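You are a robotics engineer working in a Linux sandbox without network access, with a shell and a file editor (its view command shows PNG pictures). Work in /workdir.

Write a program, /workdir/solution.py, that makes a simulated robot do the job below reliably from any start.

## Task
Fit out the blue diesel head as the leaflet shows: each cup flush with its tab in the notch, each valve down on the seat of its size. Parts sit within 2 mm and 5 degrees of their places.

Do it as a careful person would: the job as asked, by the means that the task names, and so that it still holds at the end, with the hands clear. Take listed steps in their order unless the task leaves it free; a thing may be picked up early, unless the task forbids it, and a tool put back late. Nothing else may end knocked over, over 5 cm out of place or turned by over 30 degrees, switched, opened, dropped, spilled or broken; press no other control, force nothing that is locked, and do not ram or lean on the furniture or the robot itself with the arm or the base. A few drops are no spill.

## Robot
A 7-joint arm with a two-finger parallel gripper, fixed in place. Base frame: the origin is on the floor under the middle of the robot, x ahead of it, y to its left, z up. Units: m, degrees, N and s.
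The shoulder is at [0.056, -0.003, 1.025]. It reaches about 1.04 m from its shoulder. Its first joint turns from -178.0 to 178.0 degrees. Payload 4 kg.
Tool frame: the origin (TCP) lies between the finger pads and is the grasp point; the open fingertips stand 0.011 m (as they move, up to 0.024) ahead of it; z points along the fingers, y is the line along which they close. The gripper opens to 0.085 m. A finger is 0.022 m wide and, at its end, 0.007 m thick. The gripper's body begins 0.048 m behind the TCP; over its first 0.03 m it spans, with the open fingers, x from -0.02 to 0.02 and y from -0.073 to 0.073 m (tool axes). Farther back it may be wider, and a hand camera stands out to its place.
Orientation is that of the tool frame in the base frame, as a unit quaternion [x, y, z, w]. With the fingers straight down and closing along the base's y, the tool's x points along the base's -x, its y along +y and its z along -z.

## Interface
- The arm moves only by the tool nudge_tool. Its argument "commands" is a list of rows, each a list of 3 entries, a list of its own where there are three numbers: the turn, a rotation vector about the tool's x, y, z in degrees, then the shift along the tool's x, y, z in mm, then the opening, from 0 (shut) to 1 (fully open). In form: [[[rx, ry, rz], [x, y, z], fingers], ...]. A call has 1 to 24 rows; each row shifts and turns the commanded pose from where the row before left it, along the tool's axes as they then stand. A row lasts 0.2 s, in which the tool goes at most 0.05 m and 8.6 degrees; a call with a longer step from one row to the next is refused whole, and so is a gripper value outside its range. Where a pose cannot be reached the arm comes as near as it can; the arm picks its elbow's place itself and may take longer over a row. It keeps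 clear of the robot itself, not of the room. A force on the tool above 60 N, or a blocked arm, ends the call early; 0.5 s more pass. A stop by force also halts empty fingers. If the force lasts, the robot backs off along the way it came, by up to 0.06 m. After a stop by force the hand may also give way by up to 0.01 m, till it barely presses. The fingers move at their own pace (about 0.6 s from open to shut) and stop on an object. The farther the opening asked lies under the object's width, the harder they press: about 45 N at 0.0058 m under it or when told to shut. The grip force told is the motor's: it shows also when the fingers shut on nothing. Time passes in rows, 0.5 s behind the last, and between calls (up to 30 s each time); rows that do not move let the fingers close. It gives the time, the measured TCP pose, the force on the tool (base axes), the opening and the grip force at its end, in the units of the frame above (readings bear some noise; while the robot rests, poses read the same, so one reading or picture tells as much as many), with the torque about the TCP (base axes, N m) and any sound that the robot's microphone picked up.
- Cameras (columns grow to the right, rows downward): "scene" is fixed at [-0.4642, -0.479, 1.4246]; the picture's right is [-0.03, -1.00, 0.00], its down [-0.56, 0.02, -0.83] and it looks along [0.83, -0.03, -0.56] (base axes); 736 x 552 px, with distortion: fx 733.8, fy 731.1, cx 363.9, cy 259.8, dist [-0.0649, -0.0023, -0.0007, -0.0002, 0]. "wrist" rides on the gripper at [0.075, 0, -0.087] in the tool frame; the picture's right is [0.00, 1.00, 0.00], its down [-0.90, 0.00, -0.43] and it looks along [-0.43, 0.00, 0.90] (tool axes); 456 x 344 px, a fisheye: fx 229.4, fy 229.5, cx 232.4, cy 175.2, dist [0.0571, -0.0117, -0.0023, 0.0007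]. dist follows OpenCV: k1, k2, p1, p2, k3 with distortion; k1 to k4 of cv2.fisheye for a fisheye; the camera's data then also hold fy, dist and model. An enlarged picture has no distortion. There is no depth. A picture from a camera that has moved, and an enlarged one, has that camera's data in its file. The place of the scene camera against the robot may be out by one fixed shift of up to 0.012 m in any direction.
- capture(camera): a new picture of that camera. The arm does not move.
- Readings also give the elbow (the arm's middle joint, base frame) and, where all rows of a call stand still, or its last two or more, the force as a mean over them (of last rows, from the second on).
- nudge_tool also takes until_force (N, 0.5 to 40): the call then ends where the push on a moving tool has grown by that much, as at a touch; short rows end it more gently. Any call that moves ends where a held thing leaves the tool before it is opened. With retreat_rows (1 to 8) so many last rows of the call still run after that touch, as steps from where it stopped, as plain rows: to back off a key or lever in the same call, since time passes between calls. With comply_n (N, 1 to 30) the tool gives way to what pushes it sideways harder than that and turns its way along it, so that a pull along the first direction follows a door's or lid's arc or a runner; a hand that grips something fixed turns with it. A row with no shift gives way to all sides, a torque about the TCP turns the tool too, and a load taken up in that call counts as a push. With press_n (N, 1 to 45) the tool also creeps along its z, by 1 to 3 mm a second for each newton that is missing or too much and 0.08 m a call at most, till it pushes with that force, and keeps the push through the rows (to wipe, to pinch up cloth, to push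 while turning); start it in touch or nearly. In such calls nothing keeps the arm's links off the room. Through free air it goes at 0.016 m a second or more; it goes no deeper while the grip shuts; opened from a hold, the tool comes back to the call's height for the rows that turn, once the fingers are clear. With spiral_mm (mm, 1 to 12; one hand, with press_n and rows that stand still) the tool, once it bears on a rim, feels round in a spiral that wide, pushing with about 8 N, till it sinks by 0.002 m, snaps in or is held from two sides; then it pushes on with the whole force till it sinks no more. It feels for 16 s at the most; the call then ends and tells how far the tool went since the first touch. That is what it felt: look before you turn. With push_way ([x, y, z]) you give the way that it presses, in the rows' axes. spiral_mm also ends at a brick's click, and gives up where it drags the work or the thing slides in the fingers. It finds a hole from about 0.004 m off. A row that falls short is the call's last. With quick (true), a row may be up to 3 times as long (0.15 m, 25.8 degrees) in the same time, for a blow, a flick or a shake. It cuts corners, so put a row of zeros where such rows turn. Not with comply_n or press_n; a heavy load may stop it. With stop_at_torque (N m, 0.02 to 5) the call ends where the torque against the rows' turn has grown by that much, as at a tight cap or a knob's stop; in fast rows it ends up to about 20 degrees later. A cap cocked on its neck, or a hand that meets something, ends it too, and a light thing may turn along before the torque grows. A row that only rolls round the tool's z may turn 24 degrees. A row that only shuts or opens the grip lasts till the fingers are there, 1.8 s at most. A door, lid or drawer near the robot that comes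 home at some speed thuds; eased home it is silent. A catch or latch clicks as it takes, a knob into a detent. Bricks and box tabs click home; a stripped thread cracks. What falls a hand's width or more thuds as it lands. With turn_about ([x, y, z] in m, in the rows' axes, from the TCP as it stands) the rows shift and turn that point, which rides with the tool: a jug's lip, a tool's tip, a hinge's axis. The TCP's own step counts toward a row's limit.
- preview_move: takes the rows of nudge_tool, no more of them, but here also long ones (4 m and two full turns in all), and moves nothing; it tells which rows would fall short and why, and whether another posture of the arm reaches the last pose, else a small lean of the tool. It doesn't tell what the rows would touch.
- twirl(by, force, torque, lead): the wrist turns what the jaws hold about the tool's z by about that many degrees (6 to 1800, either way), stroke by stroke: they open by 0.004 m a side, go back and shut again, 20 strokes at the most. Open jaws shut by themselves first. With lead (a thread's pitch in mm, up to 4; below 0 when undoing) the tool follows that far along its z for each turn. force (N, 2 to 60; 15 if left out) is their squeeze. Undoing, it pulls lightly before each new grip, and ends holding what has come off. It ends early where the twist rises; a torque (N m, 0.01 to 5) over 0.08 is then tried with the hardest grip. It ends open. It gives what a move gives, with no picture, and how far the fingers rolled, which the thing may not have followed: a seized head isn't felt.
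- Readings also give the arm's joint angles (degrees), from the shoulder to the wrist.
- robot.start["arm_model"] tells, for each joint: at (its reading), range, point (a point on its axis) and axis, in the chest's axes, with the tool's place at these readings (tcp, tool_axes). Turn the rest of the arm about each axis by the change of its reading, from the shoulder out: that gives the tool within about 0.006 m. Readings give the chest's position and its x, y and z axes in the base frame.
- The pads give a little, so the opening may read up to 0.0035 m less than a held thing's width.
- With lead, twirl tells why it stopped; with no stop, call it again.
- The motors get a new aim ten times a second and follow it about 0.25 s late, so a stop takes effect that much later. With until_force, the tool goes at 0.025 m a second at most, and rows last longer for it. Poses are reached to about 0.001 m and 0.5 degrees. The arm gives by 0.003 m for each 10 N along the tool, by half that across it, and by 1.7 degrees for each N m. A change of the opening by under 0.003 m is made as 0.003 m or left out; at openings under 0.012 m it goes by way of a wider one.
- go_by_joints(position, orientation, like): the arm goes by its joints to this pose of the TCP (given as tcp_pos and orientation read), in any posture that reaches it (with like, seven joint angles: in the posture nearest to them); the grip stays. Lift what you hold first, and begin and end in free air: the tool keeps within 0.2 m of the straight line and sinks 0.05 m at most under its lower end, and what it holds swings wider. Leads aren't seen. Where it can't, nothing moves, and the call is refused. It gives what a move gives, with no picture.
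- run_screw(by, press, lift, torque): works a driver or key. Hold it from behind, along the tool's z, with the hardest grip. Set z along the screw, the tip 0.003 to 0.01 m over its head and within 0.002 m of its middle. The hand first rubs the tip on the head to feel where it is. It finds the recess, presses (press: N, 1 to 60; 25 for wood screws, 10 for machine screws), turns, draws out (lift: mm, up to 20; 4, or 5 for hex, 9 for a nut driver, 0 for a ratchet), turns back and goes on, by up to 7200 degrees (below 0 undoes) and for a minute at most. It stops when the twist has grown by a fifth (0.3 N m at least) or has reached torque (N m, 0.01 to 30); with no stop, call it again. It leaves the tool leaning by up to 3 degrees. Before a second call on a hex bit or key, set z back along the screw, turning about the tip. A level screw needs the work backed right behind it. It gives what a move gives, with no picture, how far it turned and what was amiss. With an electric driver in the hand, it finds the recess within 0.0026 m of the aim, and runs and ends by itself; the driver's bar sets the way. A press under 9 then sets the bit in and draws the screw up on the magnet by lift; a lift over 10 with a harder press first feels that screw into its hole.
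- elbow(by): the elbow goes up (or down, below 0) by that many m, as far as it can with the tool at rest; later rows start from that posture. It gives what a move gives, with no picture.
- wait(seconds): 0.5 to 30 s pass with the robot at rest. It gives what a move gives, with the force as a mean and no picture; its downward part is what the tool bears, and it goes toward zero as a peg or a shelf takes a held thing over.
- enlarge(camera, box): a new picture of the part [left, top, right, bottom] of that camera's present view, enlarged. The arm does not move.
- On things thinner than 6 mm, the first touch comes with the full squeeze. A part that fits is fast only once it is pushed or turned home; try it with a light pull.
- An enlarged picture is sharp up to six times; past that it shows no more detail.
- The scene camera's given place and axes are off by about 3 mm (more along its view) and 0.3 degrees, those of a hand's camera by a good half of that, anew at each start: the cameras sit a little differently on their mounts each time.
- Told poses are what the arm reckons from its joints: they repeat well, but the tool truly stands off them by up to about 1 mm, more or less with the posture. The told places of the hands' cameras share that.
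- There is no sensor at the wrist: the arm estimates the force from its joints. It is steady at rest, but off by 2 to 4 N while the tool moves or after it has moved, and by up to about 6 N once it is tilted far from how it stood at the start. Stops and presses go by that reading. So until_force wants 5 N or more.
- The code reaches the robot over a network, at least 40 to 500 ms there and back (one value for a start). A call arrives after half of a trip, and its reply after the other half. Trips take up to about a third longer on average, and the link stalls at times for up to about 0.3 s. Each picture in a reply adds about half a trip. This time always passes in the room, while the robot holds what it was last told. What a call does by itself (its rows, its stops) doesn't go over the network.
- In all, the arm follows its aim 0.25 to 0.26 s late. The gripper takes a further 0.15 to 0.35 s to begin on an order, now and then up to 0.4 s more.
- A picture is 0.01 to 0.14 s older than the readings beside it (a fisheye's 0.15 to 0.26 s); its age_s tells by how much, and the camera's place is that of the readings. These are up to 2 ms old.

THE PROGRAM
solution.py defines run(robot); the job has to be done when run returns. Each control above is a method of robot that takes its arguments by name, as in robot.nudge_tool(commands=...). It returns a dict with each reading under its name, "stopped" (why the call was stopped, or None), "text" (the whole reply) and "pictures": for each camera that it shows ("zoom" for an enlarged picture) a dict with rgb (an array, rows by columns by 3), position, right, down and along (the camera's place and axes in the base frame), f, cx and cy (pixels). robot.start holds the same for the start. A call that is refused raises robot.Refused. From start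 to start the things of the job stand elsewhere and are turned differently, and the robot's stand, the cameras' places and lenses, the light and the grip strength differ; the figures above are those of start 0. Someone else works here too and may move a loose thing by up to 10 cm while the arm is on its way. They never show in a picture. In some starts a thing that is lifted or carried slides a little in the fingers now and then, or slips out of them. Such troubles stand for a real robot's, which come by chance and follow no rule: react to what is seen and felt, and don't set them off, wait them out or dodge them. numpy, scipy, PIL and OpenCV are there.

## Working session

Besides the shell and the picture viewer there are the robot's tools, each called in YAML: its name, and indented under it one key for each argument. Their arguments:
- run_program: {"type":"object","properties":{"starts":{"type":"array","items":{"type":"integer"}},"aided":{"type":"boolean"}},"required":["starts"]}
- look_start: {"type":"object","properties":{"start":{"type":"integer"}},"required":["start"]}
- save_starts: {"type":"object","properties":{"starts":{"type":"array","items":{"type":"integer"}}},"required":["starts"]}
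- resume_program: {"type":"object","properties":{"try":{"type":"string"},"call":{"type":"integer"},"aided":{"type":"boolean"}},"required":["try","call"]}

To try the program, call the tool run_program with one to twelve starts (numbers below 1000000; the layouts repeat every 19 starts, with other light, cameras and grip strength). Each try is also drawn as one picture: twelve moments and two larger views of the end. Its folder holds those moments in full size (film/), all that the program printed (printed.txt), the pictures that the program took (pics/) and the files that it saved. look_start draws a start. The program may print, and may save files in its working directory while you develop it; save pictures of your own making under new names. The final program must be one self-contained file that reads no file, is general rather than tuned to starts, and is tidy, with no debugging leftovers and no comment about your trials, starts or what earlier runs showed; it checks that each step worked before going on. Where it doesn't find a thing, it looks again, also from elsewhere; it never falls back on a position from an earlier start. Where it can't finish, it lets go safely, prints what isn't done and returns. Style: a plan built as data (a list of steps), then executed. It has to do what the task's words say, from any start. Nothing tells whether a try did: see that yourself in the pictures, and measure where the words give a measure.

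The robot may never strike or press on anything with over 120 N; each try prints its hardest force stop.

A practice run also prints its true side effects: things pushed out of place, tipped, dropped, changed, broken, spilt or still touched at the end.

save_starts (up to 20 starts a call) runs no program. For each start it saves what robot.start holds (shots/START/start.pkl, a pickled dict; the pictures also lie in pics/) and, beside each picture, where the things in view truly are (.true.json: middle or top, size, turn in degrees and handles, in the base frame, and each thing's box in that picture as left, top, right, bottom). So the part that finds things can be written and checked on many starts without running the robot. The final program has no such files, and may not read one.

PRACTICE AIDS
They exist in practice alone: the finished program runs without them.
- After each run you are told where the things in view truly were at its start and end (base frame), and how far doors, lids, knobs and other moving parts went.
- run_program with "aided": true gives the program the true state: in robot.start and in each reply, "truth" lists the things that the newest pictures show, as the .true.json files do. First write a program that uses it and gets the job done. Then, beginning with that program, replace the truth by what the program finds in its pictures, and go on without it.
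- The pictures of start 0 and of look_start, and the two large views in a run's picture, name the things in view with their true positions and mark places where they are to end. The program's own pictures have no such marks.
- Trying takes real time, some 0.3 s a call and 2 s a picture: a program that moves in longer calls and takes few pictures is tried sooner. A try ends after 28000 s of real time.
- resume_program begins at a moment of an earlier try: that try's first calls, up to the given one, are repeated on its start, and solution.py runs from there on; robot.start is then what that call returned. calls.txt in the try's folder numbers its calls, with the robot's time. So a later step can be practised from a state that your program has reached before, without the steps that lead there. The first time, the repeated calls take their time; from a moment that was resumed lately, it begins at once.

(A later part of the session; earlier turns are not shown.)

```bash
cd /workdir && cat src/f_job.py
```

```text
# ---------------------------------------------------------------- the job

# Points of the head's frame to look down on: first the usual ones, then others.
SURVEYS = (((0.12, 0.13), (-0.04, 0.15), (-0.2, 0.1)),
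           ((0.2, 0.03), (0.06, 0.2), (-0.12, 0.2), (-0.28, 0.02), (-0.02, 0.05)))
FLUSH, ALIGNED = 1.2 * MM, 3.0


class Job:
    def __init__(self, robot):
        self.robot = robot
        self.hand = Hand(robot)
        self.head = None
        self.room = None
        self.free = {kind: list(range(len(CYLINDERS))) for kind in KINDS}
        self.held = None    # the pose, in the tool frame, of the part that the hand carries
        self.misled = []    # points at which a part was sighted but not found
        self.left = []      # the pose in which the hand last left a part on the bench

    @property
    def deck(self):
        return self.head[2, 3]

    def place_of(self, kind, cylinder, head):
        return head @ level((CYLINDERS[cylinder] + kind.place[0], kind.place[1], 0), 90)

    def travel(self, goal, carried=None):
        self.hand.travel(goal, self.deck + 60 * MM + (carried.length - 20 * MM if carried else 0))

    # ------------------------------------------------ the head

    def sight_head(self):
        """Rough poses of the head with their scores: from the scene camera, then from the hand."""
        hand, height = self.hand, BENCH_HEIGHT + DECK_OVER_BENCH
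        scene = View(self.robot.start["pictures"]["scene"])
        middle = scene.eye + scene.pose[:3, 2] * (height - scene.eye[2]) / scene.pose[2, 2]
        yield spot_head(scene, middle, 0.6, np.arange(0, 360, 4))
        for aside in (0, -35, 35, -70, 70):
            point = np.r_[hand.shoulder[:2], height] + 0.6 * heading(hand.outward(middle) + aside)
            hand.travel(hand.lookout(point, height + 0.25), height + 0.25)
            yield spot_head(hand.glance(), point, 0.4, np.arange(0, 360, 4))
            yield spot_head(View(self.robot.capture(camera="scene")["pictures"]["scene"]),
                            middle, 0.6, np.arange(0, 360, 4))

    def find_head(self):
        hand = self.hand
        for rough, score in self.sight_head():
            log("rough head", desc(rough), score)
            if score > 0.5:
                self.head = rough
                self.travel(hand.lookout(rough[:3, 3], self.deck + 0.08, -140))
                view = hand.glance()
                rough, _ = spot_head(view, rough[:3, 3], 0.2, bearing(rough[:3, 0]) + span(-6, 6, 2))
                self.head, share = fit_outline([(view, deck_outline())], rough, (3, 3, 5, 0.3, 0.3, 2), 4 * MM)
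                log("head", desc(self.head), share)
                if share > 0.6:
                    return
        raise Trouble("the head was not found")

    def calibrate(self):
        """Find how the hand camera sits on its mount, from views of the deck with the hand turned."""
        hand, seen = self.hand, []
        for swing, lean in ((-150, 25), (-100, 0), (-30, 0), (-80, 20), (-150, 5)):
            self.travel(hand.lookout(self.head[:3, 3], self.deck + 0.07, swing, lean))
            view = hand.study(carry(self.head, corners((-0.09, -0.055, 0), (0.09, 0.055, 0))))
            head, share = fit_outline([(view, deck_outline())], self.head, (4, 4, 4, 1, 1, 1), 6 * MM)
            log("cal", desc(head), share)
            if share > 0.6:
                seen.append((view.told, inverse(view.pose) @ head))
        if len(seen) < 3:
            raise Trouble("the deck could not be measured")
        rough = self.head
        spread = np.repeat((0.4, 0.06), 3) * MM_AND_DEGREES
        play = np.repeat((1.5, 0.2), 3) * MM_AND_DEGREES

        def misses(state):
            mount, head = twist(state[:6]), rough @ twist(state[6:])
            return np.concatenate([state[:6] / play] + [
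                untwist(inverse(head) @ told @ mount @ relative) / spread for told, relative in seen])

        result = least_squares(misses, np.zeros(12), x_scale=1e-3, loss="soft_l1", f_scale=2)
        hand.mount, self.head = twist(result.x[:6]), rough @ twist(result.x[6:])
        log("mount", result.x[:3] / MM, np.degrees(result.x[3:6]), desc(self.head), np.round(result.fun[6:], 1))

    def feel_deck(self):
        """Touch the deck with the fingertips: the pictures leave its height least sure."""
        hand = self.hand
        spot = carry(self.head, (CYLINDERS[2] / 2, POCKET_Y - 3 * MM, FINGERTIP + 8 * MM))
        hand.set_jaws(0)
        for _ in range(3):
            self.travel(stance(spot, hand.outward(spot) - 150))
            touched = not hand.shift(-UP * 14 * MM, 0.7 * MM, until_force=5)
            rise = hand.pose[2, 3] - FINGERTIP - self.deck
            log("felt", rise / MM, hand.reply["force"], touched)
            hand.shift(UP * 20 * MM, 10 * MM)
            if touched and abs(rise) < 3 * MM:
                self.head = lifted(self.head, rise)
                hand.mount = inverse(hand.camera) @ pose((0, 0, -rise)) @ hand.camera @ hand.mount
                return
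        raise Trouble("the deck was not felt where it was seen")

    def look_at_cylinder(self, cylinder, hidden=()):
        """The head's pose in a picture of one cylinder, so that the arm's own errors drop out."""
        view = self.hand.study(carry(self.head, corners((-0.06, -0.052, 0), (0.06, 0.06, 0))
                                     + (CYLINDERS[cylinder], 0, 0)))
        head, share = fit_outline([(view.without(hidden), deck_outline())], self.head,
                                  (1.5, 1.5, 0.3, 0.1, 0.1, 0.2), 2.5 * MM)
        log("head here", (head[:3, 3] - self.head[:3, 3]) / MM, desc(head), share)
        return head if share > 0.5 else self.head

    # ------------------------------------------------ finding a part

    def survey(self, points):
        views = []
        for x, y in points:
            self.travel(self.hand.lookout(carry(self.head, (x, y, -0.08)), self.deck + 0.1))
            views.append(self.hand.glance())
        self.room = Room(self.head, views, [kind for kind in KINDS if self.free[kind]])

    def examine(self, kind, guess):
        """The pose of a part that may lie in any way, from three sides; None if it is not there."""
        hand, middle, views = self.hand, middle_of(kind, guess), []
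        floor, hidden = (self.deck, []) if middle[2] > self.deck - 10 * MM else (self.room.bench, [self.room.casting])
        for lean, slant in ((0, (-0.1, 0.5)), (20, (0.55, 0)), (0, (-0.1, -0.5))):
            self.travel(hand.lookout(middle, self.deck + 0.08, lean=lean, slant=slant))
            self.room.views.append(hand.glance())
            views.append(hand.study(hull_of(kind, guess, 18 * MM)).without(hidden))
        if kind is CUP:
            part, score = fit_fallen_cup(views, middle, floor)
        else:
            guesses = [level(middle, yaw) @ pose(-middle) @ guess for yaw in span(-6, 6, 2)]
            part, score = fit_body(kind, views, guesses, dict(x=(-8, 8, 2), y=(-8, 8, 2), z=(-2, 8, 2)))
        log("examined", kind.name, desc(part), "middle", middle_of(kind, part) / MM, "x", part[:3, 0], score, truth(hand, part))
        if score < (0.58 if kind is CUP else 0.4):
            self.misled.append(middle)
            return None
        return part

    def believable(self, kind, guess):
        return all(np.linalg.norm(middle_of(kind, guess) - point) > 15 * MM for point in self.misled)

    def fallen(self, kind):
        """Rough poses of parts that may have fallen, the likeliest first."""
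        if kind is CUP:
            seated = [self.place_of(CUP, c, self.head) for c in range(len(CYLINDERS)) if c not in self.free[CUP]]
            guesses = [pose(middle) @ centred(CUP) for middle in self.room.spot_fallen_cups(seated)]
        else:
            guesses = self.room.spot_fallen_valves(kind)
        return self.left + [guess for guess in guesses if self.believable(kind, guess)][:4]

    def plan(self, kind, part):
        places = {c: self.place_of(kind, c, self.head) for c in self.free[kind]}
        return plan_move(self.hand, Space(self.room, kind, part), kind, part, places)

    def moves(self, kind):
        """Moves for the parts in view: first for one that lies on the deck, last for others that have fallen."""
        wanted = len(self.free[kind])
        upright = [part for part in self.room.upright[kind] if self.believable(kind, part)][:wanted]
        fallen = self.fallen(kind) if len(upright) < wanted else []
        urgent = int(bool(fallen) and over_deck(self.head, middle_of(kind, fallen[0])))

        def examined(guesses):
            parts = (self.examine(kind, guess) for guess in guesses if self.believable(kind, guess))
            return (self.plan(kind, part) for part in parts if part is not None)

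        yield from examined(fallen[:urgent])
        yield from sorted((self.plan(kind, part) for part in upright), key=lambda move: move.cost)
        yield from examined(fallen[urgent:])

    def choose_move(self, kind):
        """Look round, if need be from elsewhere too, and choose what to do next."""
        for points in SURVEYS:
            self.survey(points)
            for move in self.moves(kind):
                if np.isfinite(move.cost):
                    return move
            self.misled.clear()
        raise Missing(f"no {kind.name} was found that the hand can take")

    def measure(self, kind, guess):
        """The exact pose of a part that is near the guess and lies as the guess does, or None."""
        if tilt_of(guess) > 6:
            view = self.hand.study(hull_of(kind, guess, 14 * MM))
            part, score = locate(view, body_outline(kind, guess, view.eye), guess,
                                 dict(x=(-4, 4, 0.5), y=(-4, 4, 0.5)), pose(guess[:3, 3]))
            log("measure fallen", kind.name, (part[:3, 3] - guess[:3, 3]) / MM, score)
            return part if score > 0.45 else None
        view = self.hand.study(carry(guess, arc(0, 0, 0, 32 * MM, 8)[:, :3]))
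        ranges = dict(x=(-2, 2, 0.4), y=(-2, 2, 0.4), **(dict(rz=(-9, 9, 3)) if kind is CUP else {}))
        for rough, _ in spot_parts(view, kind, guess[:3, 3], 12 * MM, 0.7 if kind is CUP else 0.6)[:2]:
            part, score = locate(view, top_outline(kind, rough, view.eye), rough, ranges)
            log("measure", kind.name, desc(part), _, score, (part[:3, 3] - guess[:3, 3]) / MM, truth(self.hand, part))
            if score > (0.8 if kind is CUP else 0.55) and np.linalg.norm(part[:3, 3] - guess[:3, 3]) < 20 * MM:
                return level(part[:3, 3], bearing((part if kind is CUP else guess)[:3, 0]))
        return None

    # ------------------------------------------------ taking it

    def approach(self, kind, move):
        """Hover over the part and look at it again; gives the move as it now has to be made."""
        for _ in range(3):
            self.hand.opening = move.grip.opening / FULL_OPENING
            self.travel(lifted(move.part @ move.grip.tool, 35 * MM))
            part = self.measure(kind, move.part)
            if part is None and kind is CUP and self.brass_at(middle_of(kind, move.part)):
                part = self.examine(kind, move.part)
            elif part is not None and np.all(np.less(gap_between(part, move.part), (5 * MM, 10))):
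                return replace(move, part=part)
            if part is None:
                self.misled.append(middle_of(kind, move.part))
                break
            move = self.plan(kind, part)
            if not np.isfinite(move.cost):
                break
        raise Trouble("it is not where it was seen")

    def brass_at(self, point):
        chart = Chart(self.hand.glance(), point, 10 * MM, 1 * MM)
        return np.median(warmth(chart.rgb)) > self.room.blue + 0.18

    def pick(self, kind, move):
        """Grip the part and lift it clear."""
        hand, goal = self.hand, move.part @ move.grip.tool
        hand.move(lifted(goal, 20 * MM))
        if not hand.move(goal, 3 * MM, until_force=7):
            log("! touched", (hand.pose[2, 3] - goal[2, 3]) / MM, hand.reply["force"])
            if hand.pose[2, 3] > goal[2, 3] + 3 * MM:
                raise Trouble("the fingers met something beside it")
            goal = lifted(goal, hand.pose[2, 3] - goal[2, 3] + 1 * MM)
        hand.settle(goal, inverse(move.grip.tool)[:3, 3], 0.7 * MM)
        hand.set_jaws(0)
        if abs(hand.width - move.grip.width + 1 * MM) > (3 if move.grip.final else 8) * MM or hand.width < 3 * MM:
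            raise Trouble("it is not between the fingers")
        held = inverse(hand.pose) @ move.part
        if move.cylinder is not None:
            turns = dict(rz=(-6, 6, 2)) if kind is CUP else {}
            held = self.top_in_hand(kind, held, x=(-3, 3, 0.3), y=(-3, 3, 0.3), **turns)
        log("gripped", hand.width, hand.reply["force"], held[:3, 3] / MM, (hand.pose @ held)[:3, 3] / MM, truth(hand))
        if not hand.shift(UP * (20 * MM if kind is CUP else 45 * MM), 6 * MM):
            raise Trouble("it did not come up with the fingers")
        self.held = held

    def top_in_hand(self, kind, held, **ranges):
        """The held part's pose in the tool frame, from its top; the ranges go along the hand's heading."""
        hand = self.hand
        around = hull_of(kind, hand.pose @ held, 9 * MM)
        view = hand.study(around if kind is CUP else np.vstack([around[:12], around[:12] - UP * 14 * MM]))
        view.free = view.whole
        frame = hand.pose @ held
        square = frame @ turn("z", yaw_of(inverse(held)))
        outline = top_outline(kind, frame, view.eye)
        if kind is CUP:
            outline = np.vstack([outline, foot_outline(kind, frame, view.eye)])
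        outline = outline[np.abs(carry(inverse(square) @ frame, outline[:, :3])[:, 1]) < kind.radius - 1.5 * MM]
        found, score = locate(view, outline, frame, ranges, square)
        log("top in hand", untwist(inverse(square) @ found @ inverse(frame) @ square) / MM_AND_DEGREES, score)
        if kind is CUP and "z" in ranges:
            ranges = dict(x=(-3, 3, 0.5), y=(0, 0, 0.3), z=(-3, 3, 0.5), rx=(0, 0, 0.5), ry=(-5, 5, 1), rz=(0, 0, 1))
            found, score = locate(view, outline, found, ranges, found @ inverse(frame) @ square)
            log("free in hand", untwist(inverse(square) @ found @ inverse(frame) @ square) / MM_AND_DEGREES, score)
        if score < 0.4:
            raise Trouble("it is not seen between the fingers")
        return inverse(hand.pose) @ found

    def tip_in_hand(self, kind, held):
        """The held valve's pose in the tool frame, from where its tip shows against the deck."""
        hand = self.hand
        view = hand.study(hull_of(kind, hand.pose @ held, 14 * MM)[12:])
        frame = hand.pose @ held
        found, score = locate(view, foot_outline(kind, frame, view.eye), frame,
                              dict(rx=(-6, 6, 0.17), ry=(-6, 6, 0.17)))
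        log("tip", np.degrees(untwist(inverse(frame) @ found)[3:]), score)
        if score < 0.6:
            raise Trouble("its stem is not seen")
        return inverse(hand.pose) @ found

    def release(self, width):
        self.hand.set_jaws(width + 1 * MM)
        self.hand.set_jaws(width + 10 * MM)
        self.held = None
        self.hand.shift(UP * 40 * MM, 10 * MM)

    def set_down(self, kind, rest):
        """Leave the held part on the bench in that pose."""
        hand = self.hand
        self.travel(lifted(rest @ inverse(self.held), 16 * MM), kind)
        hand.shift(-UP * 21 * MM, 1.2 * MM, until_force=7)
        log("set down", desc(hand.pose @ self.held), "for", desc(rest), hand.reply["force"], hand.width, truth(hand))
        self.release(hand.width + 2 * MM)
        self.left = [rest]
        log("left", truth(hand, rest))

    def let_go(self, kind):
        """Empty the hand safely and draw it back."""
        hand = self.hand
        if self.held is not None and hand.width > 3 * MM:
            hand.shift(UP * max(self.deck + 40 * MM + kind.length - hand.pose[2, 3], 0), 10 * MM)
            part = hand.pose @ self.held
            space = Space(self.room, kind, part)
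            rests = [lifted(rest, 4 * MM) for rest in resting_poses(hand, space, kind)]
            costs = efforts(hand, space, rests, [Grip(inverse(self.held), hand.width, 0)]) if rests else [np.inf]
            if not np.isfinite(np.min(costs)):
                raise Missing(f"there is no room to put the {kind.name} down; the hand keeps it")
            self.set_down(kind, rests[np.argmin(costs)])
        else:
            self.held = None
            hand.set_jaws(max(hand.opening * FULL_OPENING, hand.width + 10 * MM))
            hand.shift(UP * 20 * MM, 10 * MM)

    # ------------------------------------------------ setting it in

    def tool_for(self, kind, place):
        """The tool pose that brings the held part to that place; a valve may be turned any way."""
        if kind is not CUP:
            upright = level(place[:3, 3], 0) @ inverse(self.held)
            place = level(place[:3, 3], self.hand.outward(place[:3, 3]) - 148 - yaw_of(upright))
        return place @ inverse(self.held)

    def line_up(self, kind, cylinder):
        """Measure the part in the fingers, where it may have slid; gives its place as seen from over it."""
        hand, place = self.hand, self.place_of(kind, cylinder, self.head)
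        if kind is CUP:
            self.travel(lifted(self.tool_for(kind, place), kind.length + 14 * MM), kind)
            self.held = self.top_in_hand(kind, self.held, y=(-1.5, 1.5, 0.3), z=(-11, 4, 0.3), rz=(-2, 2, 2))
        else:
            plain = self.head @ level((CYLINDERS[cylinder] + np.sign(kind.place[0]) * 36 * MM, 28 * MM, 0), 90)
            self.travel(lifted(self.tool_for(kind, plain), kind.length + 28 * MM), kind)
            self.held = self.top_in_hand(kind, self.held, y=(-1.5, 1.5, 0.3), z=(-19, 4, 0.3))
            hand.move(lifted(self.tool_for(kind, plain), kind.length + 14 * MM), 10 * MM)
            self.held = self.tip_in_hand(kind, self.held)
            hand.move(lifted(self.tool_for(kind, place), kind.length + 8 * MM), 10 * MM)
        log("in hand", self.held[:3, 3] / MM, desc(hand.pose @ self.held), truth(hand))
        return self.place_of(kind, cylinder, self.look_at_cylinder(cylinder, [hull_of(kind, hand.pose @ self.held, 2 * MM)]))

    def enter(self, kind, place):
        """Lower the part's foot into its bore; tells whether it went in."""
        hand, home = self.hand, self.tool_for(kind, place)
        mouth, aim, enough = (0.0, 6 * MM, 3.5 * MM) if kind is CUP else (-GUIDE_DEPTH, 9 * MM, 6 * MM)
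        foot = carry(self.held, -UP * kind.length)

        def depth():
            return place[2, 3] + mouth - carry(hand.pose, foot)[2]

        hand.move(lifted(home, kind.length + mouth + 3 * MM), 8 * MM)
        hand.settle(lifted(home, kind.length + mouth + 2 * MM), foot, 0.4 * MM)
        hand.shift(-UP * (aim - depth()), 0.7 * MM, until_force=6)
        log("first", depth() > enough, depth() / MM, hand.reply["force"], (carry(hand.pose, foot) - place[:3, 3]) / MM, truth(hand))
        if depth() < enough and kind is CUP:
            hand.rest(4, press_n=8, spiral_mm=3, push_way=[float(v) for v in -hand.pose[2, :3]])
            log("spiral", depth() / MM, hand.reply["force"], (carry(hand.pose, foot) - place[:3, 3]) / MM, hand.reply["stopped"])
        if hand.width < 3 * MM:
            raise Trouble("it has slipped out of the fingers")
        return depth() > enough

    def insert(self, kind, cylinder):
        hand = self.hand
        for _ in range(4):
            if self.enter(kind, self.line_up(kind, cylinder)):
                lowest = carry(hand.pose, np.vstack(hand_blocks(hand.width)))[:, 2].min()
                if lowest > self.deck + 2 * MM:
                    hand.shift(UP * (self.deck + 1 * MM - lowest), 3 * MM, until_force=8)
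                log("down", (lowest - self.deck) / MM, (carry(hand.pose, self.held[:3, 3])[2] - self.deck) / MM, hand.reply["force"], truth(hand))
                self.release(2 * kind.radius)
                return
            hand.shift(UP * (30 * MM), 6 * MM)
        raise Trouble("it does not go in")

    def check(self, kind, cylinder):
        """How high the part stands over its place and how far it is turned; None if it is not there."""
        hand = self.hand
        self.travel(hand.lookout(carry(self.head, (CYLINDERS[cylinder], 0, 0)), self.deck + 0.06, lean=20, slant=(0.7, 0)))
        place = self.place_of(kind, cylinder, self.look_at_cylinder(cylinder))
        view = hand.study(hull_of(kind, place, 10 * MM)[:12])
        outline = top_outline(kind, place, view.eye) if kind is CUP else arc(0, 0, 0, kind.face, 80)
        frame, score = locate(view, outline, place, dict(
            x=(0, 0, 0.1), y=(0, 0, 0.1), z=(-1, 16, 0.3), **(dict(rz=(-30, 30, 2)) if kind is CUP else {})))
        off = untwist(inverse(place) @ frame)
        inner = edge_scores(view, slot_outline(), [frame], 0.3 * MM)[0] if kind is CUP else edge_scores(
            view, arc(0, 0, -4 * MM, kind.radius - 4 * MM, 40, 1), place @ trial_moves(dict(z=(-2, 2, 0.4))), 0.5 * MM).max()
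        log("check", kind.name, cylinder, off[:3] / MM, np.degrees(off[5]), score, inner, truth(hand, place))
        there = inner > 0.5 if kind is CUP else score > inner + 0.15
        return (off[2], np.degrees(off[5])) if there else None

    def press(self, kind, cylinder, height, angle):
        """Press on the part with the shut fingertips and turn them by that angle."""
        hand, spot = self.hand, self.place_of(kind, cylinder, self.head)[:3, 3]
        hand.opening = 0.0
        over = stance(spot + UP * (FINGERTIP + height + 4 * MM), hand.outward(spot) - 140)
        self.travel(over)
        hand.settle(over, np.array([0, 0, FINGERTIP]), 0.5 * MM)
        hand.shift(-UP * (height + 8 * MM), 1 * MM, until_force=6)
        log("press", hand.reply["force"], (hand.pose[2, 3] - FINGERTIP - self.deck) / MM, truth(hand), yaw_of(hand.pose))
        still = np.zeros(3)
        hand.send([((0, 0, -angle / 6), still)] * 6 + [(still, still)] * 2, press_n=8)
        log("turned", angle, hand.reply["force"], truth(hand), yaw_of(hand.pose))

    def seat(self, kind, cylinder):
        """Check a place, and press and turn its part till it sits right.

        Tells whether it does; None if the place is empty.
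        """
        slip, before = 3.5, None
        for presses in range(8):
            found = self.check(kind, cylinder)
            if found is None:
                return None
            height, angle = found
            if height < FLUSH and abs(angle) < ALIGNED + 0.2 * presses:
                return True
            if before is not None:
                slip = slip + 2 if angle * before > 0 else slip / 2
            before = angle
            self.press(kind, cylinder, height, -angle - slip * np.sign(angle))
        return False

    # ------------------------------------------------ steps of the plan

    def fit(self, kind):
        """Bring one more part of this kind to a free place in the head."""
        self.misled, self.left = [], []
        for _ in range(16):
            cylinder = None
            try:
                move = self.approach(kind, self.choose_move(kind))
                self.pick(kind, move)
                cylinder = move.cylinder
                if cylinder is None:
                    self.set_down(kind, move.rest)
                else:
                    self.insert(kind, cylinder)
            except Trouble as trouble:
                log("TROUBLE", trouble)
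                print(f"{kind.name}: {trouble}; trying again")
                self.let_go(kind)
            if cylinder is not None and self.seat(kind, cylinder) is not None:
                self.free[kind].remove(cylinder)
                return
        raise Trouble(f"the {kind.name} could not be fitted")

    def inspect(self):
        wrong = [f"the {kind.name} of cylinder {cylinder + 1}" for cylinder in range(len(CYLINDERS))
                 for kind in KINDS if not self.seat(kind, cylinder)]
        if wrong:
            raise Trouble("not seated: " + ", ".join(wrong))

    def withdraw(self):
        self.hand.move(self.hand.drawn_in(lifted(self.hand.pose, 0.08)))


PLAN = [
    ("find the head", Job.find_head, ()),
    ("calibrate the hand camera", Job.calibrate, ()),
    ("feel the height of the deck", Job.feel_deck, ()),
    *[(f"fit {kind.name} {number}", Job.fit, (kind,)) for kind in KINDS for number in (1, 2, 3)],
    ("check all nine places", Job.inspect, ()),
]


def run(robot):
    job = Job(robot)
    for index, (name, action, arguments) in enumerate(PLAN):
        try:
            action(job, *arguments)
        except (Trouble, Missing, robot.Refused) as trouble:
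            print(f"Stopped at '{name}': {trouble}.")
            print("Not done: " + "; ".join(step[0] for step in PLAN[index:]) + ".")
            break
    else:
        print("All cups and valves are fitted.")
    job.withdraw()
```

```bash
cd /workdir && cat src/a_model.py src/e_hand.py src/e_plan.py src/z_dev.py
```

```text
"""Fit three precombustion cups and six valves into the diesel head.

The head is found in the pictures and the hand camera is calibrated on it.
Each part is then found, gripped, measured in the fingers against the head,
set in, pressed home and checked. Lengths are in metres, angles in degrees.
"""
import copy
from dataclasses import dataclass, replace

import cv2
import numpy as np
from scipy import ndimage
from scipy.optimize import least_squares
from scipy.spatial.transform import Rotation

MM = 0.001
UP = np.array([0.0, 0.0, 1.0])

# The head, in its own frame: origin in the middle of the deck, y toward the notches.
DECK_HALF = (135 * MM, 60 * MM)
DECK_OVER_BENCH = 115 * MM
PLATE_RIM, PLATE_HEIGHT = 18 * MM, 14 * MM
BENCH_HEIGHT, BLOCK_HEIGHT = 0.74, 40 * MM
CYLINDERS = (-80 * MM, 0.0, 80 * MM)
POCKET_Y, POCKET_RADIUS = 25 * MM, 14.25 * MM
SEAT_Y, GUIDE_DEPTH = -14 * MM, 18 * MM
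DRILLINGS = (
    [(x * MM, y * MM, 5 * MM) for x in (-120, -40, 40, 120) for y in (-46, 42)]
    + [(c + x * MM, 51 * MM, 2.9 * MM) for c in CYLINDERS for x in (-27, 27)]
    + [(c, -49 * MM, 2.9 * MM) for c in CYLINDERS])


@dataclass(frozen=True)
class Kind:
    """A kind of part. Its frame lies in the middle of its top face, z up, a cup's tab along x."""
    name: str
    radius: float
    face: float      # radius of its top face, inside the chamfer
    length: float
    stands: float    # height of its top over the bench while it waits
    place: tuple     # where it belongs, from the middle line of its cylinder


CUP = Kind("cup", 14 * MM, 13.9 * MM, 18 * MM, 18 * MM, (0.0, POCKET_Y))
LARGE = Kind("large valve", 18 * MM, 17.55 * MM, 98 * MM, 104 * MM, (18.5 * MM, SEAT_Y))
SMALL = Kind("small valve", 14 * MM, 13.68 * MM, 98 * MM, 104 * MM, (-20.5 * MM, SEAT_Y))
KINDS = (CUP, LARGE, SMALL)
STEM_RADIUS, RIM_HEIGHT = 3.5 * MM, 1.6 * MM
TAB_HALF, TAB_END, TAB_HEIGHT, CHAMFER = 2.4 * MM, 18.4 * MM, 3 * MM, 1.1 * MM
SLOT_X, SLOT_RADIUS, SLOT_HALF = -5.2 * MM, 3.25 * MM, 2.95 * MM


# ---------------------------------------------------------------- poses

def pose(position=(0, 0, 0), axes=None):
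    out = np.eye(4)
    out[:3, 3] = position
    if axes is not None:
        out[:3, :3] = axes
    return out


def turn(axis, degrees):
    return pose(axes=Rotation.from_euler(axis, degrees, degrees=True).as_matrix())


def level(position, yaw):
    return pose(position) @ turn("z", yaw)


def twist(six):
    """The pose for a shift (m) and a rotation vector (rad)."""
    return pose(six[:3], Rotation.from_rotvec(six[3:]).as_matrix())


def untwist(frame):
    return np.r_[frame[:3, 3], Rotation.from_matrix(frame[:3, :3]).as_rotvec()]


def inverse(frame):
    return pose(-frame[:3, :3].T @ frame[:3, 3], frame[:3, :3].T)


def carry(frame, points):
    return np.asarray(points, float) @ frame[:3, :3].T + frame[:3, 3]


def lifted(frame, height):
    return pose(UP * height) @ frame


def bearing(vector):
    return np.degrees(np.arctan2(vector[..., 1], vector[..., 0]))


def heading(degrees):
    return np.array([np.cos(np.radians(degrees)), np.sin(np.radians(degrees)), 0.0])


def wrap(degrees):
    return (degrees + 180) % 360 - 180


def tilt_of(frame):
    return np.degrees(np.arccos(np.clip(frame[2, 2], -1, 1)))


def gap_between(one, other):
    """The distance and the angle between two poses."""
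    six = untwist(inverse(one) @ other)
    return np.linalg.norm(six[:3]), np.degrees(np.linalg.norm(six[3:]))


def unit(vectors):
    return vectors / (np.linalg.norm(vectors, axis=-1, keepdims=True) + 1e-12)


def span(low, high, step):
    return np.arange(low, high + step / 2, step)


def corners(low, high):
    return np.array([(x, y, z) for x in (low[0], high[0]) for y in (low[1], high[1])
                     for z in (low[2], high[2])], float)


# ---------------------------------------------------------------- the hand

FULL_OPENING = 85 * MM
FINGERTIP = 24 * MM
FLIP = turn("x", 180)
WRIST_TURN = 160    # the hand may turn this far either way from having its camera face outward


class Trouble(Exception):
    """Something did not work out; another try may."""


class Missing(Exception):
    """Something that the job needs cannot be had."""


def stance(position, yaw, lean=0.0):
    """A tool pose: fingers down, the camera toward `yaw`, the fingers leaning away from it."""
    return level(position, yaw) @ FLIP @ turn("y", -lean)


def yaw_of(tool):
    return bearing(tool[..., :3, 1]) + 90


def lean_of(tool):
    """How far the fingers are from pointing straight down."""
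    return np.degrees(np.arccos(np.clip(-tool[..., 2, 2], -1, 1)))


def hand_blocks(width):
    """The hand as blocks of points in the tool frame: fingers, links, body, camera and wrist."""
    gap = width / 2 / MM
    spans = [((-11, s * gap, -14), (11, s * (gap + 8), 24)) for s in (-1, 1)]
    spans += [((-14, s * gap, -26), (14, s * (gap + 33), -9)) for s in (-1, 1)]
    spans += [((-20, -70, -85), (20, 70, -26)), ((-36, -36, -150), (36, 36, -80)),
              ((-53, -16, -125), (-30, 16, -82)), ((62, -15, -120), (100, 15, -79)),
              ((38, -47, -170), (80, 47, -120)), ((-44, -44, -330), (44, 44, -150))]
    blocks = []
    for low, high in spans:
        axes = [np.linspace(a, b, int(abs(b - a) / (18 - high[2] / 8)) + 2) for a, b in zip(low, high)]
        blocks.append(np.stack(np.meshgrid(*axes), -1).reshape(-1, 3) * MM)
    return blocks


class Hand:
    """The arm with its gripper and cameras, moved by poses in the base frame."""

    def __init__(self, robot):
        self.robot = robot
        self.mount = np.eye(4)
        self.opening = 1.0
        self.note(robot.start)
        model, chest = robot.start["arm_model"], np.array(robot.start["chest position"])
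        joints = np.array(model["point"]) + chest
        self.shoulder = np.r_[joints[0, :2], joints[1, 2]]
        self.upper_arm = np.linalg.norm(joints[3] - joints[1])
        self.forearm = np.linalg.norm(joints[5] - joints[3])
        self.wrist = np.linalg.norm(np.array(model["tcp"]) + chest - joints[5])
        self.lens = robot.start["pictures"]["wrist"]
        self.camera = inverse(self.pose) @ View(self.lens).told

    def note(self, reply):
        self.reply = reply
        self.pose = pose(reply["tcp_pos"], Rotation.from_quat(reply["orientation"]).as_matrix())
        self.width = reply["width"]
        return reply

    # reach

    def outward(self, point):
        return bearing(point - self.shoulder)

    def wrist_at(self, tool):
        """Where the wrist is for this tool pose, from the shoulder."""
        return tool[..., :3, 3] - self.wrist * tool[..., :3, 2] - self.shoulder

    def swing(self, tool):
        return wrap(yaw_of(tool) - bearing(self.wrist_at(tool)))

    def slack(self, tool):
        """How much farther out the wrist could go at this height."""
        x, y, z = self.wrist_at(tool).T
        return np.sqrt(np.maximum((self.upper_arm + self.forearm - 8 * MM) ** 2 - z ** 2, 0)) - np.hypot(x, y)

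    def leeway(self, tools):
        """How many degrees these poses are from the arm's limits, with its elbow up and its wrist bent down."""
        wrist = self.wrist_at(tools)
        far = np.linalg.norm(wrist, axis=1, keepdims=True)
        bend = (self.forearm ** 2 + far ** 2 - self.upper_arm ** 2) / (2 * self.forearm * far)
        rise = np.arcsin(wrist[:, 2:] / far) - np.arccos(np.clip(bend, -1, 1))
        out = unit(wrist * (1, 1, 0))
        forearm = np.cos(rise) * out + np.sin(rise) * UP
        hinge = np.cross(forearm, tools[:, :3, 2])

        def angle(one, other):
            return np.degrees(np.arccos(np.clip(np.sum(one * other, axis=1), -1, 1)))

        return np.min([np.minimum(self.slack(tools), far[:, 0] - 0.28) / (1.5 * MM),
                       83 - angle(hinge, np.cross(UP, out)),
                       110 - angle(forearm, tools[:, :3, 2]),
                       WRIST_TURN - angle(unit(hinge), -tools[:, :3, 1]),
                       WRIST_TURN - np.abs(self.swing(tools))], axis=0)

    def drawn_in(self, tool):
        """The pose, brought in toward the shoulder as far as the arm's length asks."""
        for _ in range(3):
            tool = pose(heading(self.outward(tool[:3, 3])) * min(self.slack(tool), 0)) @ tool
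        return tool

    # motion

    def send(self, rows, **options):
        """Run rows of (turn, shift); tells whether they all ran."""
        rows = [[[float(v) for v in spin], [float(v) for v in shift], self.opening] for spin, shift in rows]
        for first in range(0, len(rows), 24):
            if self.note(self.robot.nudge_tool(commands=rows[first:first + 24], **options))["stopped"]:
                return False
        return True

    def rest(self, count=1, **options):
        return self.send([(np.zeros(3), np.zeros(3))] * count, **options)

    def path(self, start, goal, step):
        """Poses along a straight line, turning the way round that the wrist allows."""
        swing = self.swing(goal) - self.swing(start)
        spin = swing + wrap(yaw_of(goal) - yaw_of(start) - swing)
        rest = untwist(inverse(start) @ turn("z", -spin) @ goal)[3:]
        way = goal[:3, 3] - start[:3, 3]
        count = int(max(np.linalg.norm(way) / step, (abs(spin) + np.degrees(np.linalg.norm(rest))) / 7)) + 1
        return [pose(start[:3, 3] + share * way,
                     (turn("z", share * spin) @ start @ twist(np.r_[0, 0, 0, share * rest]))[:3, :3])
                for share in np.arange(1, count + 1) / count]

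    def follow(self, poses, **options):
        steps = [untwist(inverse(a) @ b) for a, b in zip([self.pose] + poses, poses + poses[-1:])]
        return self.send([(np.degrees(step[3:]), step[:3] / MM) for step in steps], **options)

    def move(self, goal, step=25 * MM, **options):
        return self.follow(self.path(self.pose, goal, step), **options)

    def shift(self, way, step, **options):
        return self.move(pose(way) @ self.pose, step, **options)

    def travel(self, goal, height):
        """Rise to that height, cross over and come down to the goal; a leaning hand crosses upright."""
        ends = [self.drawn_in(lifted(end, max(height - end[2, 3], 0))) for end in (self.pose, goal)]
        tops = [self.drawn_in(stance(end[:3, 3], yaw_of(end))) if lean_of(end) > 33 else end for end in ends]
        stops = [self.pose, ends[0], *tops, ends[1], goal]
        poses = []
        for leg, (start, end) in enumerate(zip(stops, stops[1:])):
            if leg in (0, 4) and not np.allclose(start, end, atol=1e-4):
                poses += self.path(start, end, 20 * MM)
            elif leg == 2 or not np.allclose(start, end, atol=1e-4):
                poses += [self.drawn_in(p) for p in self.path(start, end, 28 * MM)]
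        if not self.follow(poses):
            raise Trouble("the arm was stopped on its way: " + self.reply["stopped"])
        if gap_between(self.pose, goal)[0] > 10 * MM or gap_between(self.pose, goal)[1] > 5:
            raise Trouble("the arm fell short of its goal")

    def settle(self, goal, point, within):
        """Creep till a point of the tool frame stands over its goal; the joints move in small jerks."""
        for _ in range(4):
            miss = carry(goal, point) - carry(self.pose, point)
            skew = np.degrees(np.linalg.norm(untwist(inverse(self.pose) @ goal)[3:]))
            if np.hypot(*miss[:2]) < within and abs(miss[2]) < 1.2 * MM and skew < 0.45:
                return
            if skew < 0.35:
                self.shift(0.7 * miss, 4 * MM)
            else:
                self.move(goal, 4 * MM)

    def set_jaws(self, width):
        self.opening = float(np.clip(width / FULL_OPENING, 0, 1))
        self.rest()

    # sight

    def masked(self, picture):
        view = View(picture, self.mount)
        self.pose = view.told @ inverse(self.camera)
        return view.without([carry(self.pose, block) for block in hand_blocks(self.width)[:5]])

    def glance(self):
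        """The hand camera's whole picture."""
        return self.masked(self.robot.capture(camera="wrist")["pictures"]["wrist"])

    def study(self, points):
        """An enlarged picture of these points from the hand camera."""
        view = View(self.lens)
        view.pose = self.pose @ self.camera @ self.mount
        pixels, size = view.project(points), np.array(view.free.shape[::-1])
        low, high = np.clip(pixels.min(axis=0), 0, size), np.clip(pixels.max(axis=0), 0, size)
        half = np.clip((high - low) / 2, 30, size / 2)
        middle = np.clip((low + high) / 2, half, size - half)
        box = [int(v) for v in np.r_[middle - half, middle + half]]
        return self.masked(self.robot.enlarge(camera="wrist", box=box)["pictures"]["zoom"])

    def lookout(self, point, height, swing=-145, lean=15, slant=(0.3, 0.0)):
        """A pose at that height from which the camera looks down on the point, past the fingers.

        `slant` sets the camera off from over the point: ahead and aside, for each unit of its height.
        """
        tool = stance((0, 0, height), self.outward(point) + swing, lean)
        eye = carry(tool, self.camera[:3, 3])
        over = carry(level(point, yaw_of(tool)), np.r_[slant, 0] * (eye[2] - point[2]))
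        return self.drawn_in(pose((over - eye) * (1, 1, 0)) @ tool)

# ---------------------------------------------------------------- ways to hold a part and to turn it over

@dataclass(frozen=True)
class Grip:
    tool: np.ndarray    # the tool's pose in the part's frame
    width: float        # the part's width between the pads
    cost: float
    final: bool = False  # whether the part can be set into the head with it

    @property
    def opening(self):
        return self.width + 12 * MM


@dataclass(frozen=True)
class Move:
    """Take the part so, and bring it to that cylinder or else to rest on the bench in that pose."""
    part: np.ndarray
    grip: Grip
    cost: float
    cylinder: int = None
    rest: np.ndarray = None


def from_above(angle, lean, depth, ahead=0.0):
    """A tool pose that has the middle of the part's top that deep between the pads (mm)."""
    return stance((0, 0, 0), angle, lean) @ pose((-ahead * MM, 0, -depth * MM))


def nested(angle, lean):
    """A leaning tool pose whose fingertips clear the bench both with the cup standing and lying."""
    cos, sin, _ = heading(abs(lean))
    tip = -UP * (15 - 11 * sin) - np.sign(lean) * heading(angle) * (11 - 11 * cos)
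    return stance(tip * MM, angle, lean) @ pose((0, 0, -FINGERTIP))


def cup_grips():
    """Grips beside the tab for setting a cup in, and others for tipping it over and rolling it."""
    across, beside_tab = 2 * CUP.radius, np.r_[-36:37:6, 144:217:6]
    steep = (35, 45, 55, -35, -45, -55)
    bottom, middle = pose(-UP * CUP.length) @ turn("x", 180), inverse(centred(CUP))
    grips = [Grip(from_above(angle, lean, 14 + 0.1 * abs(lean)), across, 0.03 * abs(wrap(angle - 10)), True)
             for angle in beside_tab for lean in span(-32, 32, 8)]
    grips += [Grip(nested(angle, lean), across, 0) for angle in beside_tab for lean in steep]
    grips += [Grip(bottom @ nested(angle, lean), across, 0) for angle in (0, 180) for lean in steep]
    grips += [Grip(middle @ turn("z", angle) @ turn("x", 90) @ level(UP * (3 * MM - FINGERTIP), flip), CUP.length, 0)
              for angle in range(0, 360, 10) for flip in (0, 180)]
    return grips


def loose_grips(part):
    """Grips from all round on a cup that lies in this pose, good enough to fetch it."""
    axis, middle, grips = part[:3, 2], middle_of(CUP, part), []

    def extent(way):
        along = min(abs(axis @ way), 1)
        return 2 * CUP.radius * np.sqrt(1 - along ** 2) + CUP.length * along, min(along, np.sqrt(1 - along ** 2))

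    for yaw in bearing(axis) + np.arange(0, 360, 15):
        for lean in span(-45, 45, 15):
            tool, (cos, sin, _) = stance(middle, yaw, lean), heading(abs(lean))
            past_middle = (extent(UP)[0] / 2 - 4 * MM - 11 * MM * sin) / cos
            width, askew = extent(tool[:3, 1])
            on_tab = abs(part[:3, 0] @ tool[:3, 1]) > 0.6
            grips.append(Grip(inverse(part) @ tool @ pose(UP * (past_middle - FINGERTIP)),
                              width + 4 * MM * on_tab, 5 + 60 * askew + 15 * on_tab))
    return grips


def valve_grips(kind):
    across = 2 * kind.radius
    grips = [Grip(from_above(0, lean, 5), across, 0, True) for lean in (20, 26)]
    grips += [Grip(from_above(0, lean, 11), across, 10, True) for lean in (20, 26)]
    grips += [Grip(from_above(0, lean, 17 - (across - 28 * MM) / 2 / MM, -3), across, 20, True) for lean in (28, 36)]
    for along in (-14, 4, 22):
        for lean in (0, 15, -15, 30, -30):
            tip = np.array([along, 0, 2.5 + 11 * heading(abs(lean))[1]]) * MM
            grips += [Grip(inverse(lying(kind)) @ stance(tip, yaw, lean) @ pose(-UP * FINGERTIP), 2 * STEM_RADIUS,
                           0.5 * (along + 14)) for yaw in (0, 180)]
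    return grips


GRIPS = {CUP: cup_grips(), LARGE: valve_grips(LARGE), SMALL: valve_grips(SMALL)}
CROWDING_COST = np.array([0, 5, 25, 60, np.inf])
REGRIP_COST = 80


def efforts(hand, space, frames, grips):
    """How awkward each grip is on a part in each of these poses; infinite where it cannot be had."""
    tools = np.array(frames)[:, None] @ np.array([grip.tool for grip in grips])
    costs = np.full(tools.shape[:2], np.inf)
    able = (lean_of(tools) < 63) & (np.abs(tools[..., 2, 1]) < 0.35)
    leeway = np.full(costs.shape, -1.0)
    leeway[able] = np.minimum(hand.leeway(tools[able]), hand.leeway(lifted(tools[able], 45 * MM)))
    able = leeway >= 0
    for column, grip in enumerate(grips):
        some = tools[able[:, column], column]
        if len(some):
            points = np.vstack(hand_blocks(grip.opening)) @ np.swapaxes(some[:, :3, :3], 1, 2) + some[:, None, :3, 3]
            costs[able[:, column], column] = (CROWDING_COST[space.crowding(points)] + 0.1 * lean_of(some)
                                              + 40 * np.abs(some[:, 2, 1]) + 0.03 * np.abs(hand.swing(some) + 125))
    return costs + 2 * np.maximum(10 - leeway, 0)


def resting_poses(hand, space, kind):
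    """Poses in which a part can be left on a free spot of the bench."""
    ways = [lying(kind)]
    if kind is CUP:
        ways += [pose(UP * CUP.length), turn("x", 180)] + [lying(CUP) @ turn("z", roll) for roll in (60, -60, 110, -110)]
    return [level(spot, yaw) @ way for spot in space.free_spots(hand.shoulder)
            for yaw in range(0, 360, 30) for way in ways]


def plan_move(hand, space, kind, part, places):
    """The first move of the easiest way to one of these places, regripping on the bench if need be.

    Its cost is infinite where there is no way.
    """
    grips, cylinders = GRIPS[kind] + (loose_grips(part) if kind is CUP else []), list(places)
    own = np.array([grip.cost for grip in grips])
    alike = [part] if kind is CUP else [part @ turn("z", angle) for angle in range(0, 360, 15)]
    taking = efforts(hand, space, alike, grips) + own
    placing = np.tile([0 if grip.final else np.inf for grip in grips], (len(places), 1))
    if kind is CUP:
        placing = placing + efforts(hand, space, [lifted(places[c], 14 * MM) for c in cylinders], grips)
    onward = direct = placing.min(axis=0)
    rests = resting_poses(hand, space, kind) if np.min(taking + direct) > REGRIP_COST else []
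    if rests:
        resting = efforts(hand, space, rests, grips)
        for _ in range(6):
            leaving = resting + np.min(resting + own + onward, axis=1, keepdims=True) + REGRIP_COST
            onward = np.minimum(direct, leaving.min(axis=0))
    row, column = np.unravel_index(np.argmin(taking + onward), taking.shape)
    cost = taking[row, column] + onward[column]
    log("plan", desc(part), "cost", cost, taking[row, column], "grip", column, "lean", lean_of(alike[row] @ grips[column].tool), "swing", hand.swing(alike[row] @ grips[column].tool), len(rests))
    if direct[column] <= onward[column]:
        return Move(alike[row], grips[column], cost, cylinder=cylinders[np.argmin(placing[:, column])])
    return Move(alike[row], grips[column], cost, rest=rests[np.argmin(leaving[:, column])])

# ---- development hooks
import pickle as _pk, os as _os
np.set_printoptions(precision=2, suppress=True, linewidth=200)
_S = dict(n=0, t=0.0, k=0, pic=None)
def desc(T): return '%s yaw %.2f tilt %.2f' % (np.round(T[:3, 3] * 1000, 2), bearing(T[:3, 0]), tilt_of(T))
_LOG = open('log.txt', 'w')
def log(*a): print('[%d %.0fs]' % (_S['n'], _S['t']), *[('%.3f' % x if isinstance(x, (float, np.floating)) else x) for x in a], file=_LOG, flush=True)
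def truth(hand, frame=None):
    t = [x for x in (_S.get('truth') or []) if 'block' not in x['name'] and 'leaflet' not in x['name']]
    if not t: return ''
    x = min(t, key=lambda x: np.linalg.norm(np.r_[x['centre'][:2], x['foot_top_z'][1]] - (carry(hand.pose, (0, 0, 0.015)) if frame is None else frame[:3, 3])))
    return 'TRUE %s yaw %s tilt %s top %s' % (x['centre'], x['yaw'], x['tilt'], x['foot_top_z'][1])
class _Rec:
    def __init__(s, r): s._r = r; s.start = r.start; s.Refused = r.Refused; s.f = open('calls.pkl', 'wb'); s.keep('start', {}, r.start)
    def keep(s, name, kw, rep):
        d = {k: v for k, v in rep.items() if k != 'pictures'}
        d['pictures'] = {c: dict(p, rgb=cv2.imencode('.png', np.asarray(p['rgb']))[1]) for c, p in (rep.get('pictures') or {}).items()}
        _pk.dump((_S['n'], name, kw, d), s.f); s.f.flush()
    def __getattr__(s, name):
        fn = getattr(s._r, name)
        def call(**kw):
            rep = fn(**kw); _S['n'] += 1; _S['t'] = rep.get('time_s', _S['t']); s.keep(name, kw, rep); _S['truth'] = rep.get('truth')
            t = rep.get('text', '')
            extra = [l for l in t.split('\n') if l.startswith(('out of reach', 'sound', 'heard')) or 'sound' in l or 'left the' in l or 'leaves' in l]
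            if extra: log('NOTE', name, extra)
            return rep
        return call
_run = run
def run(robot): _run(_Rec(robot))
```

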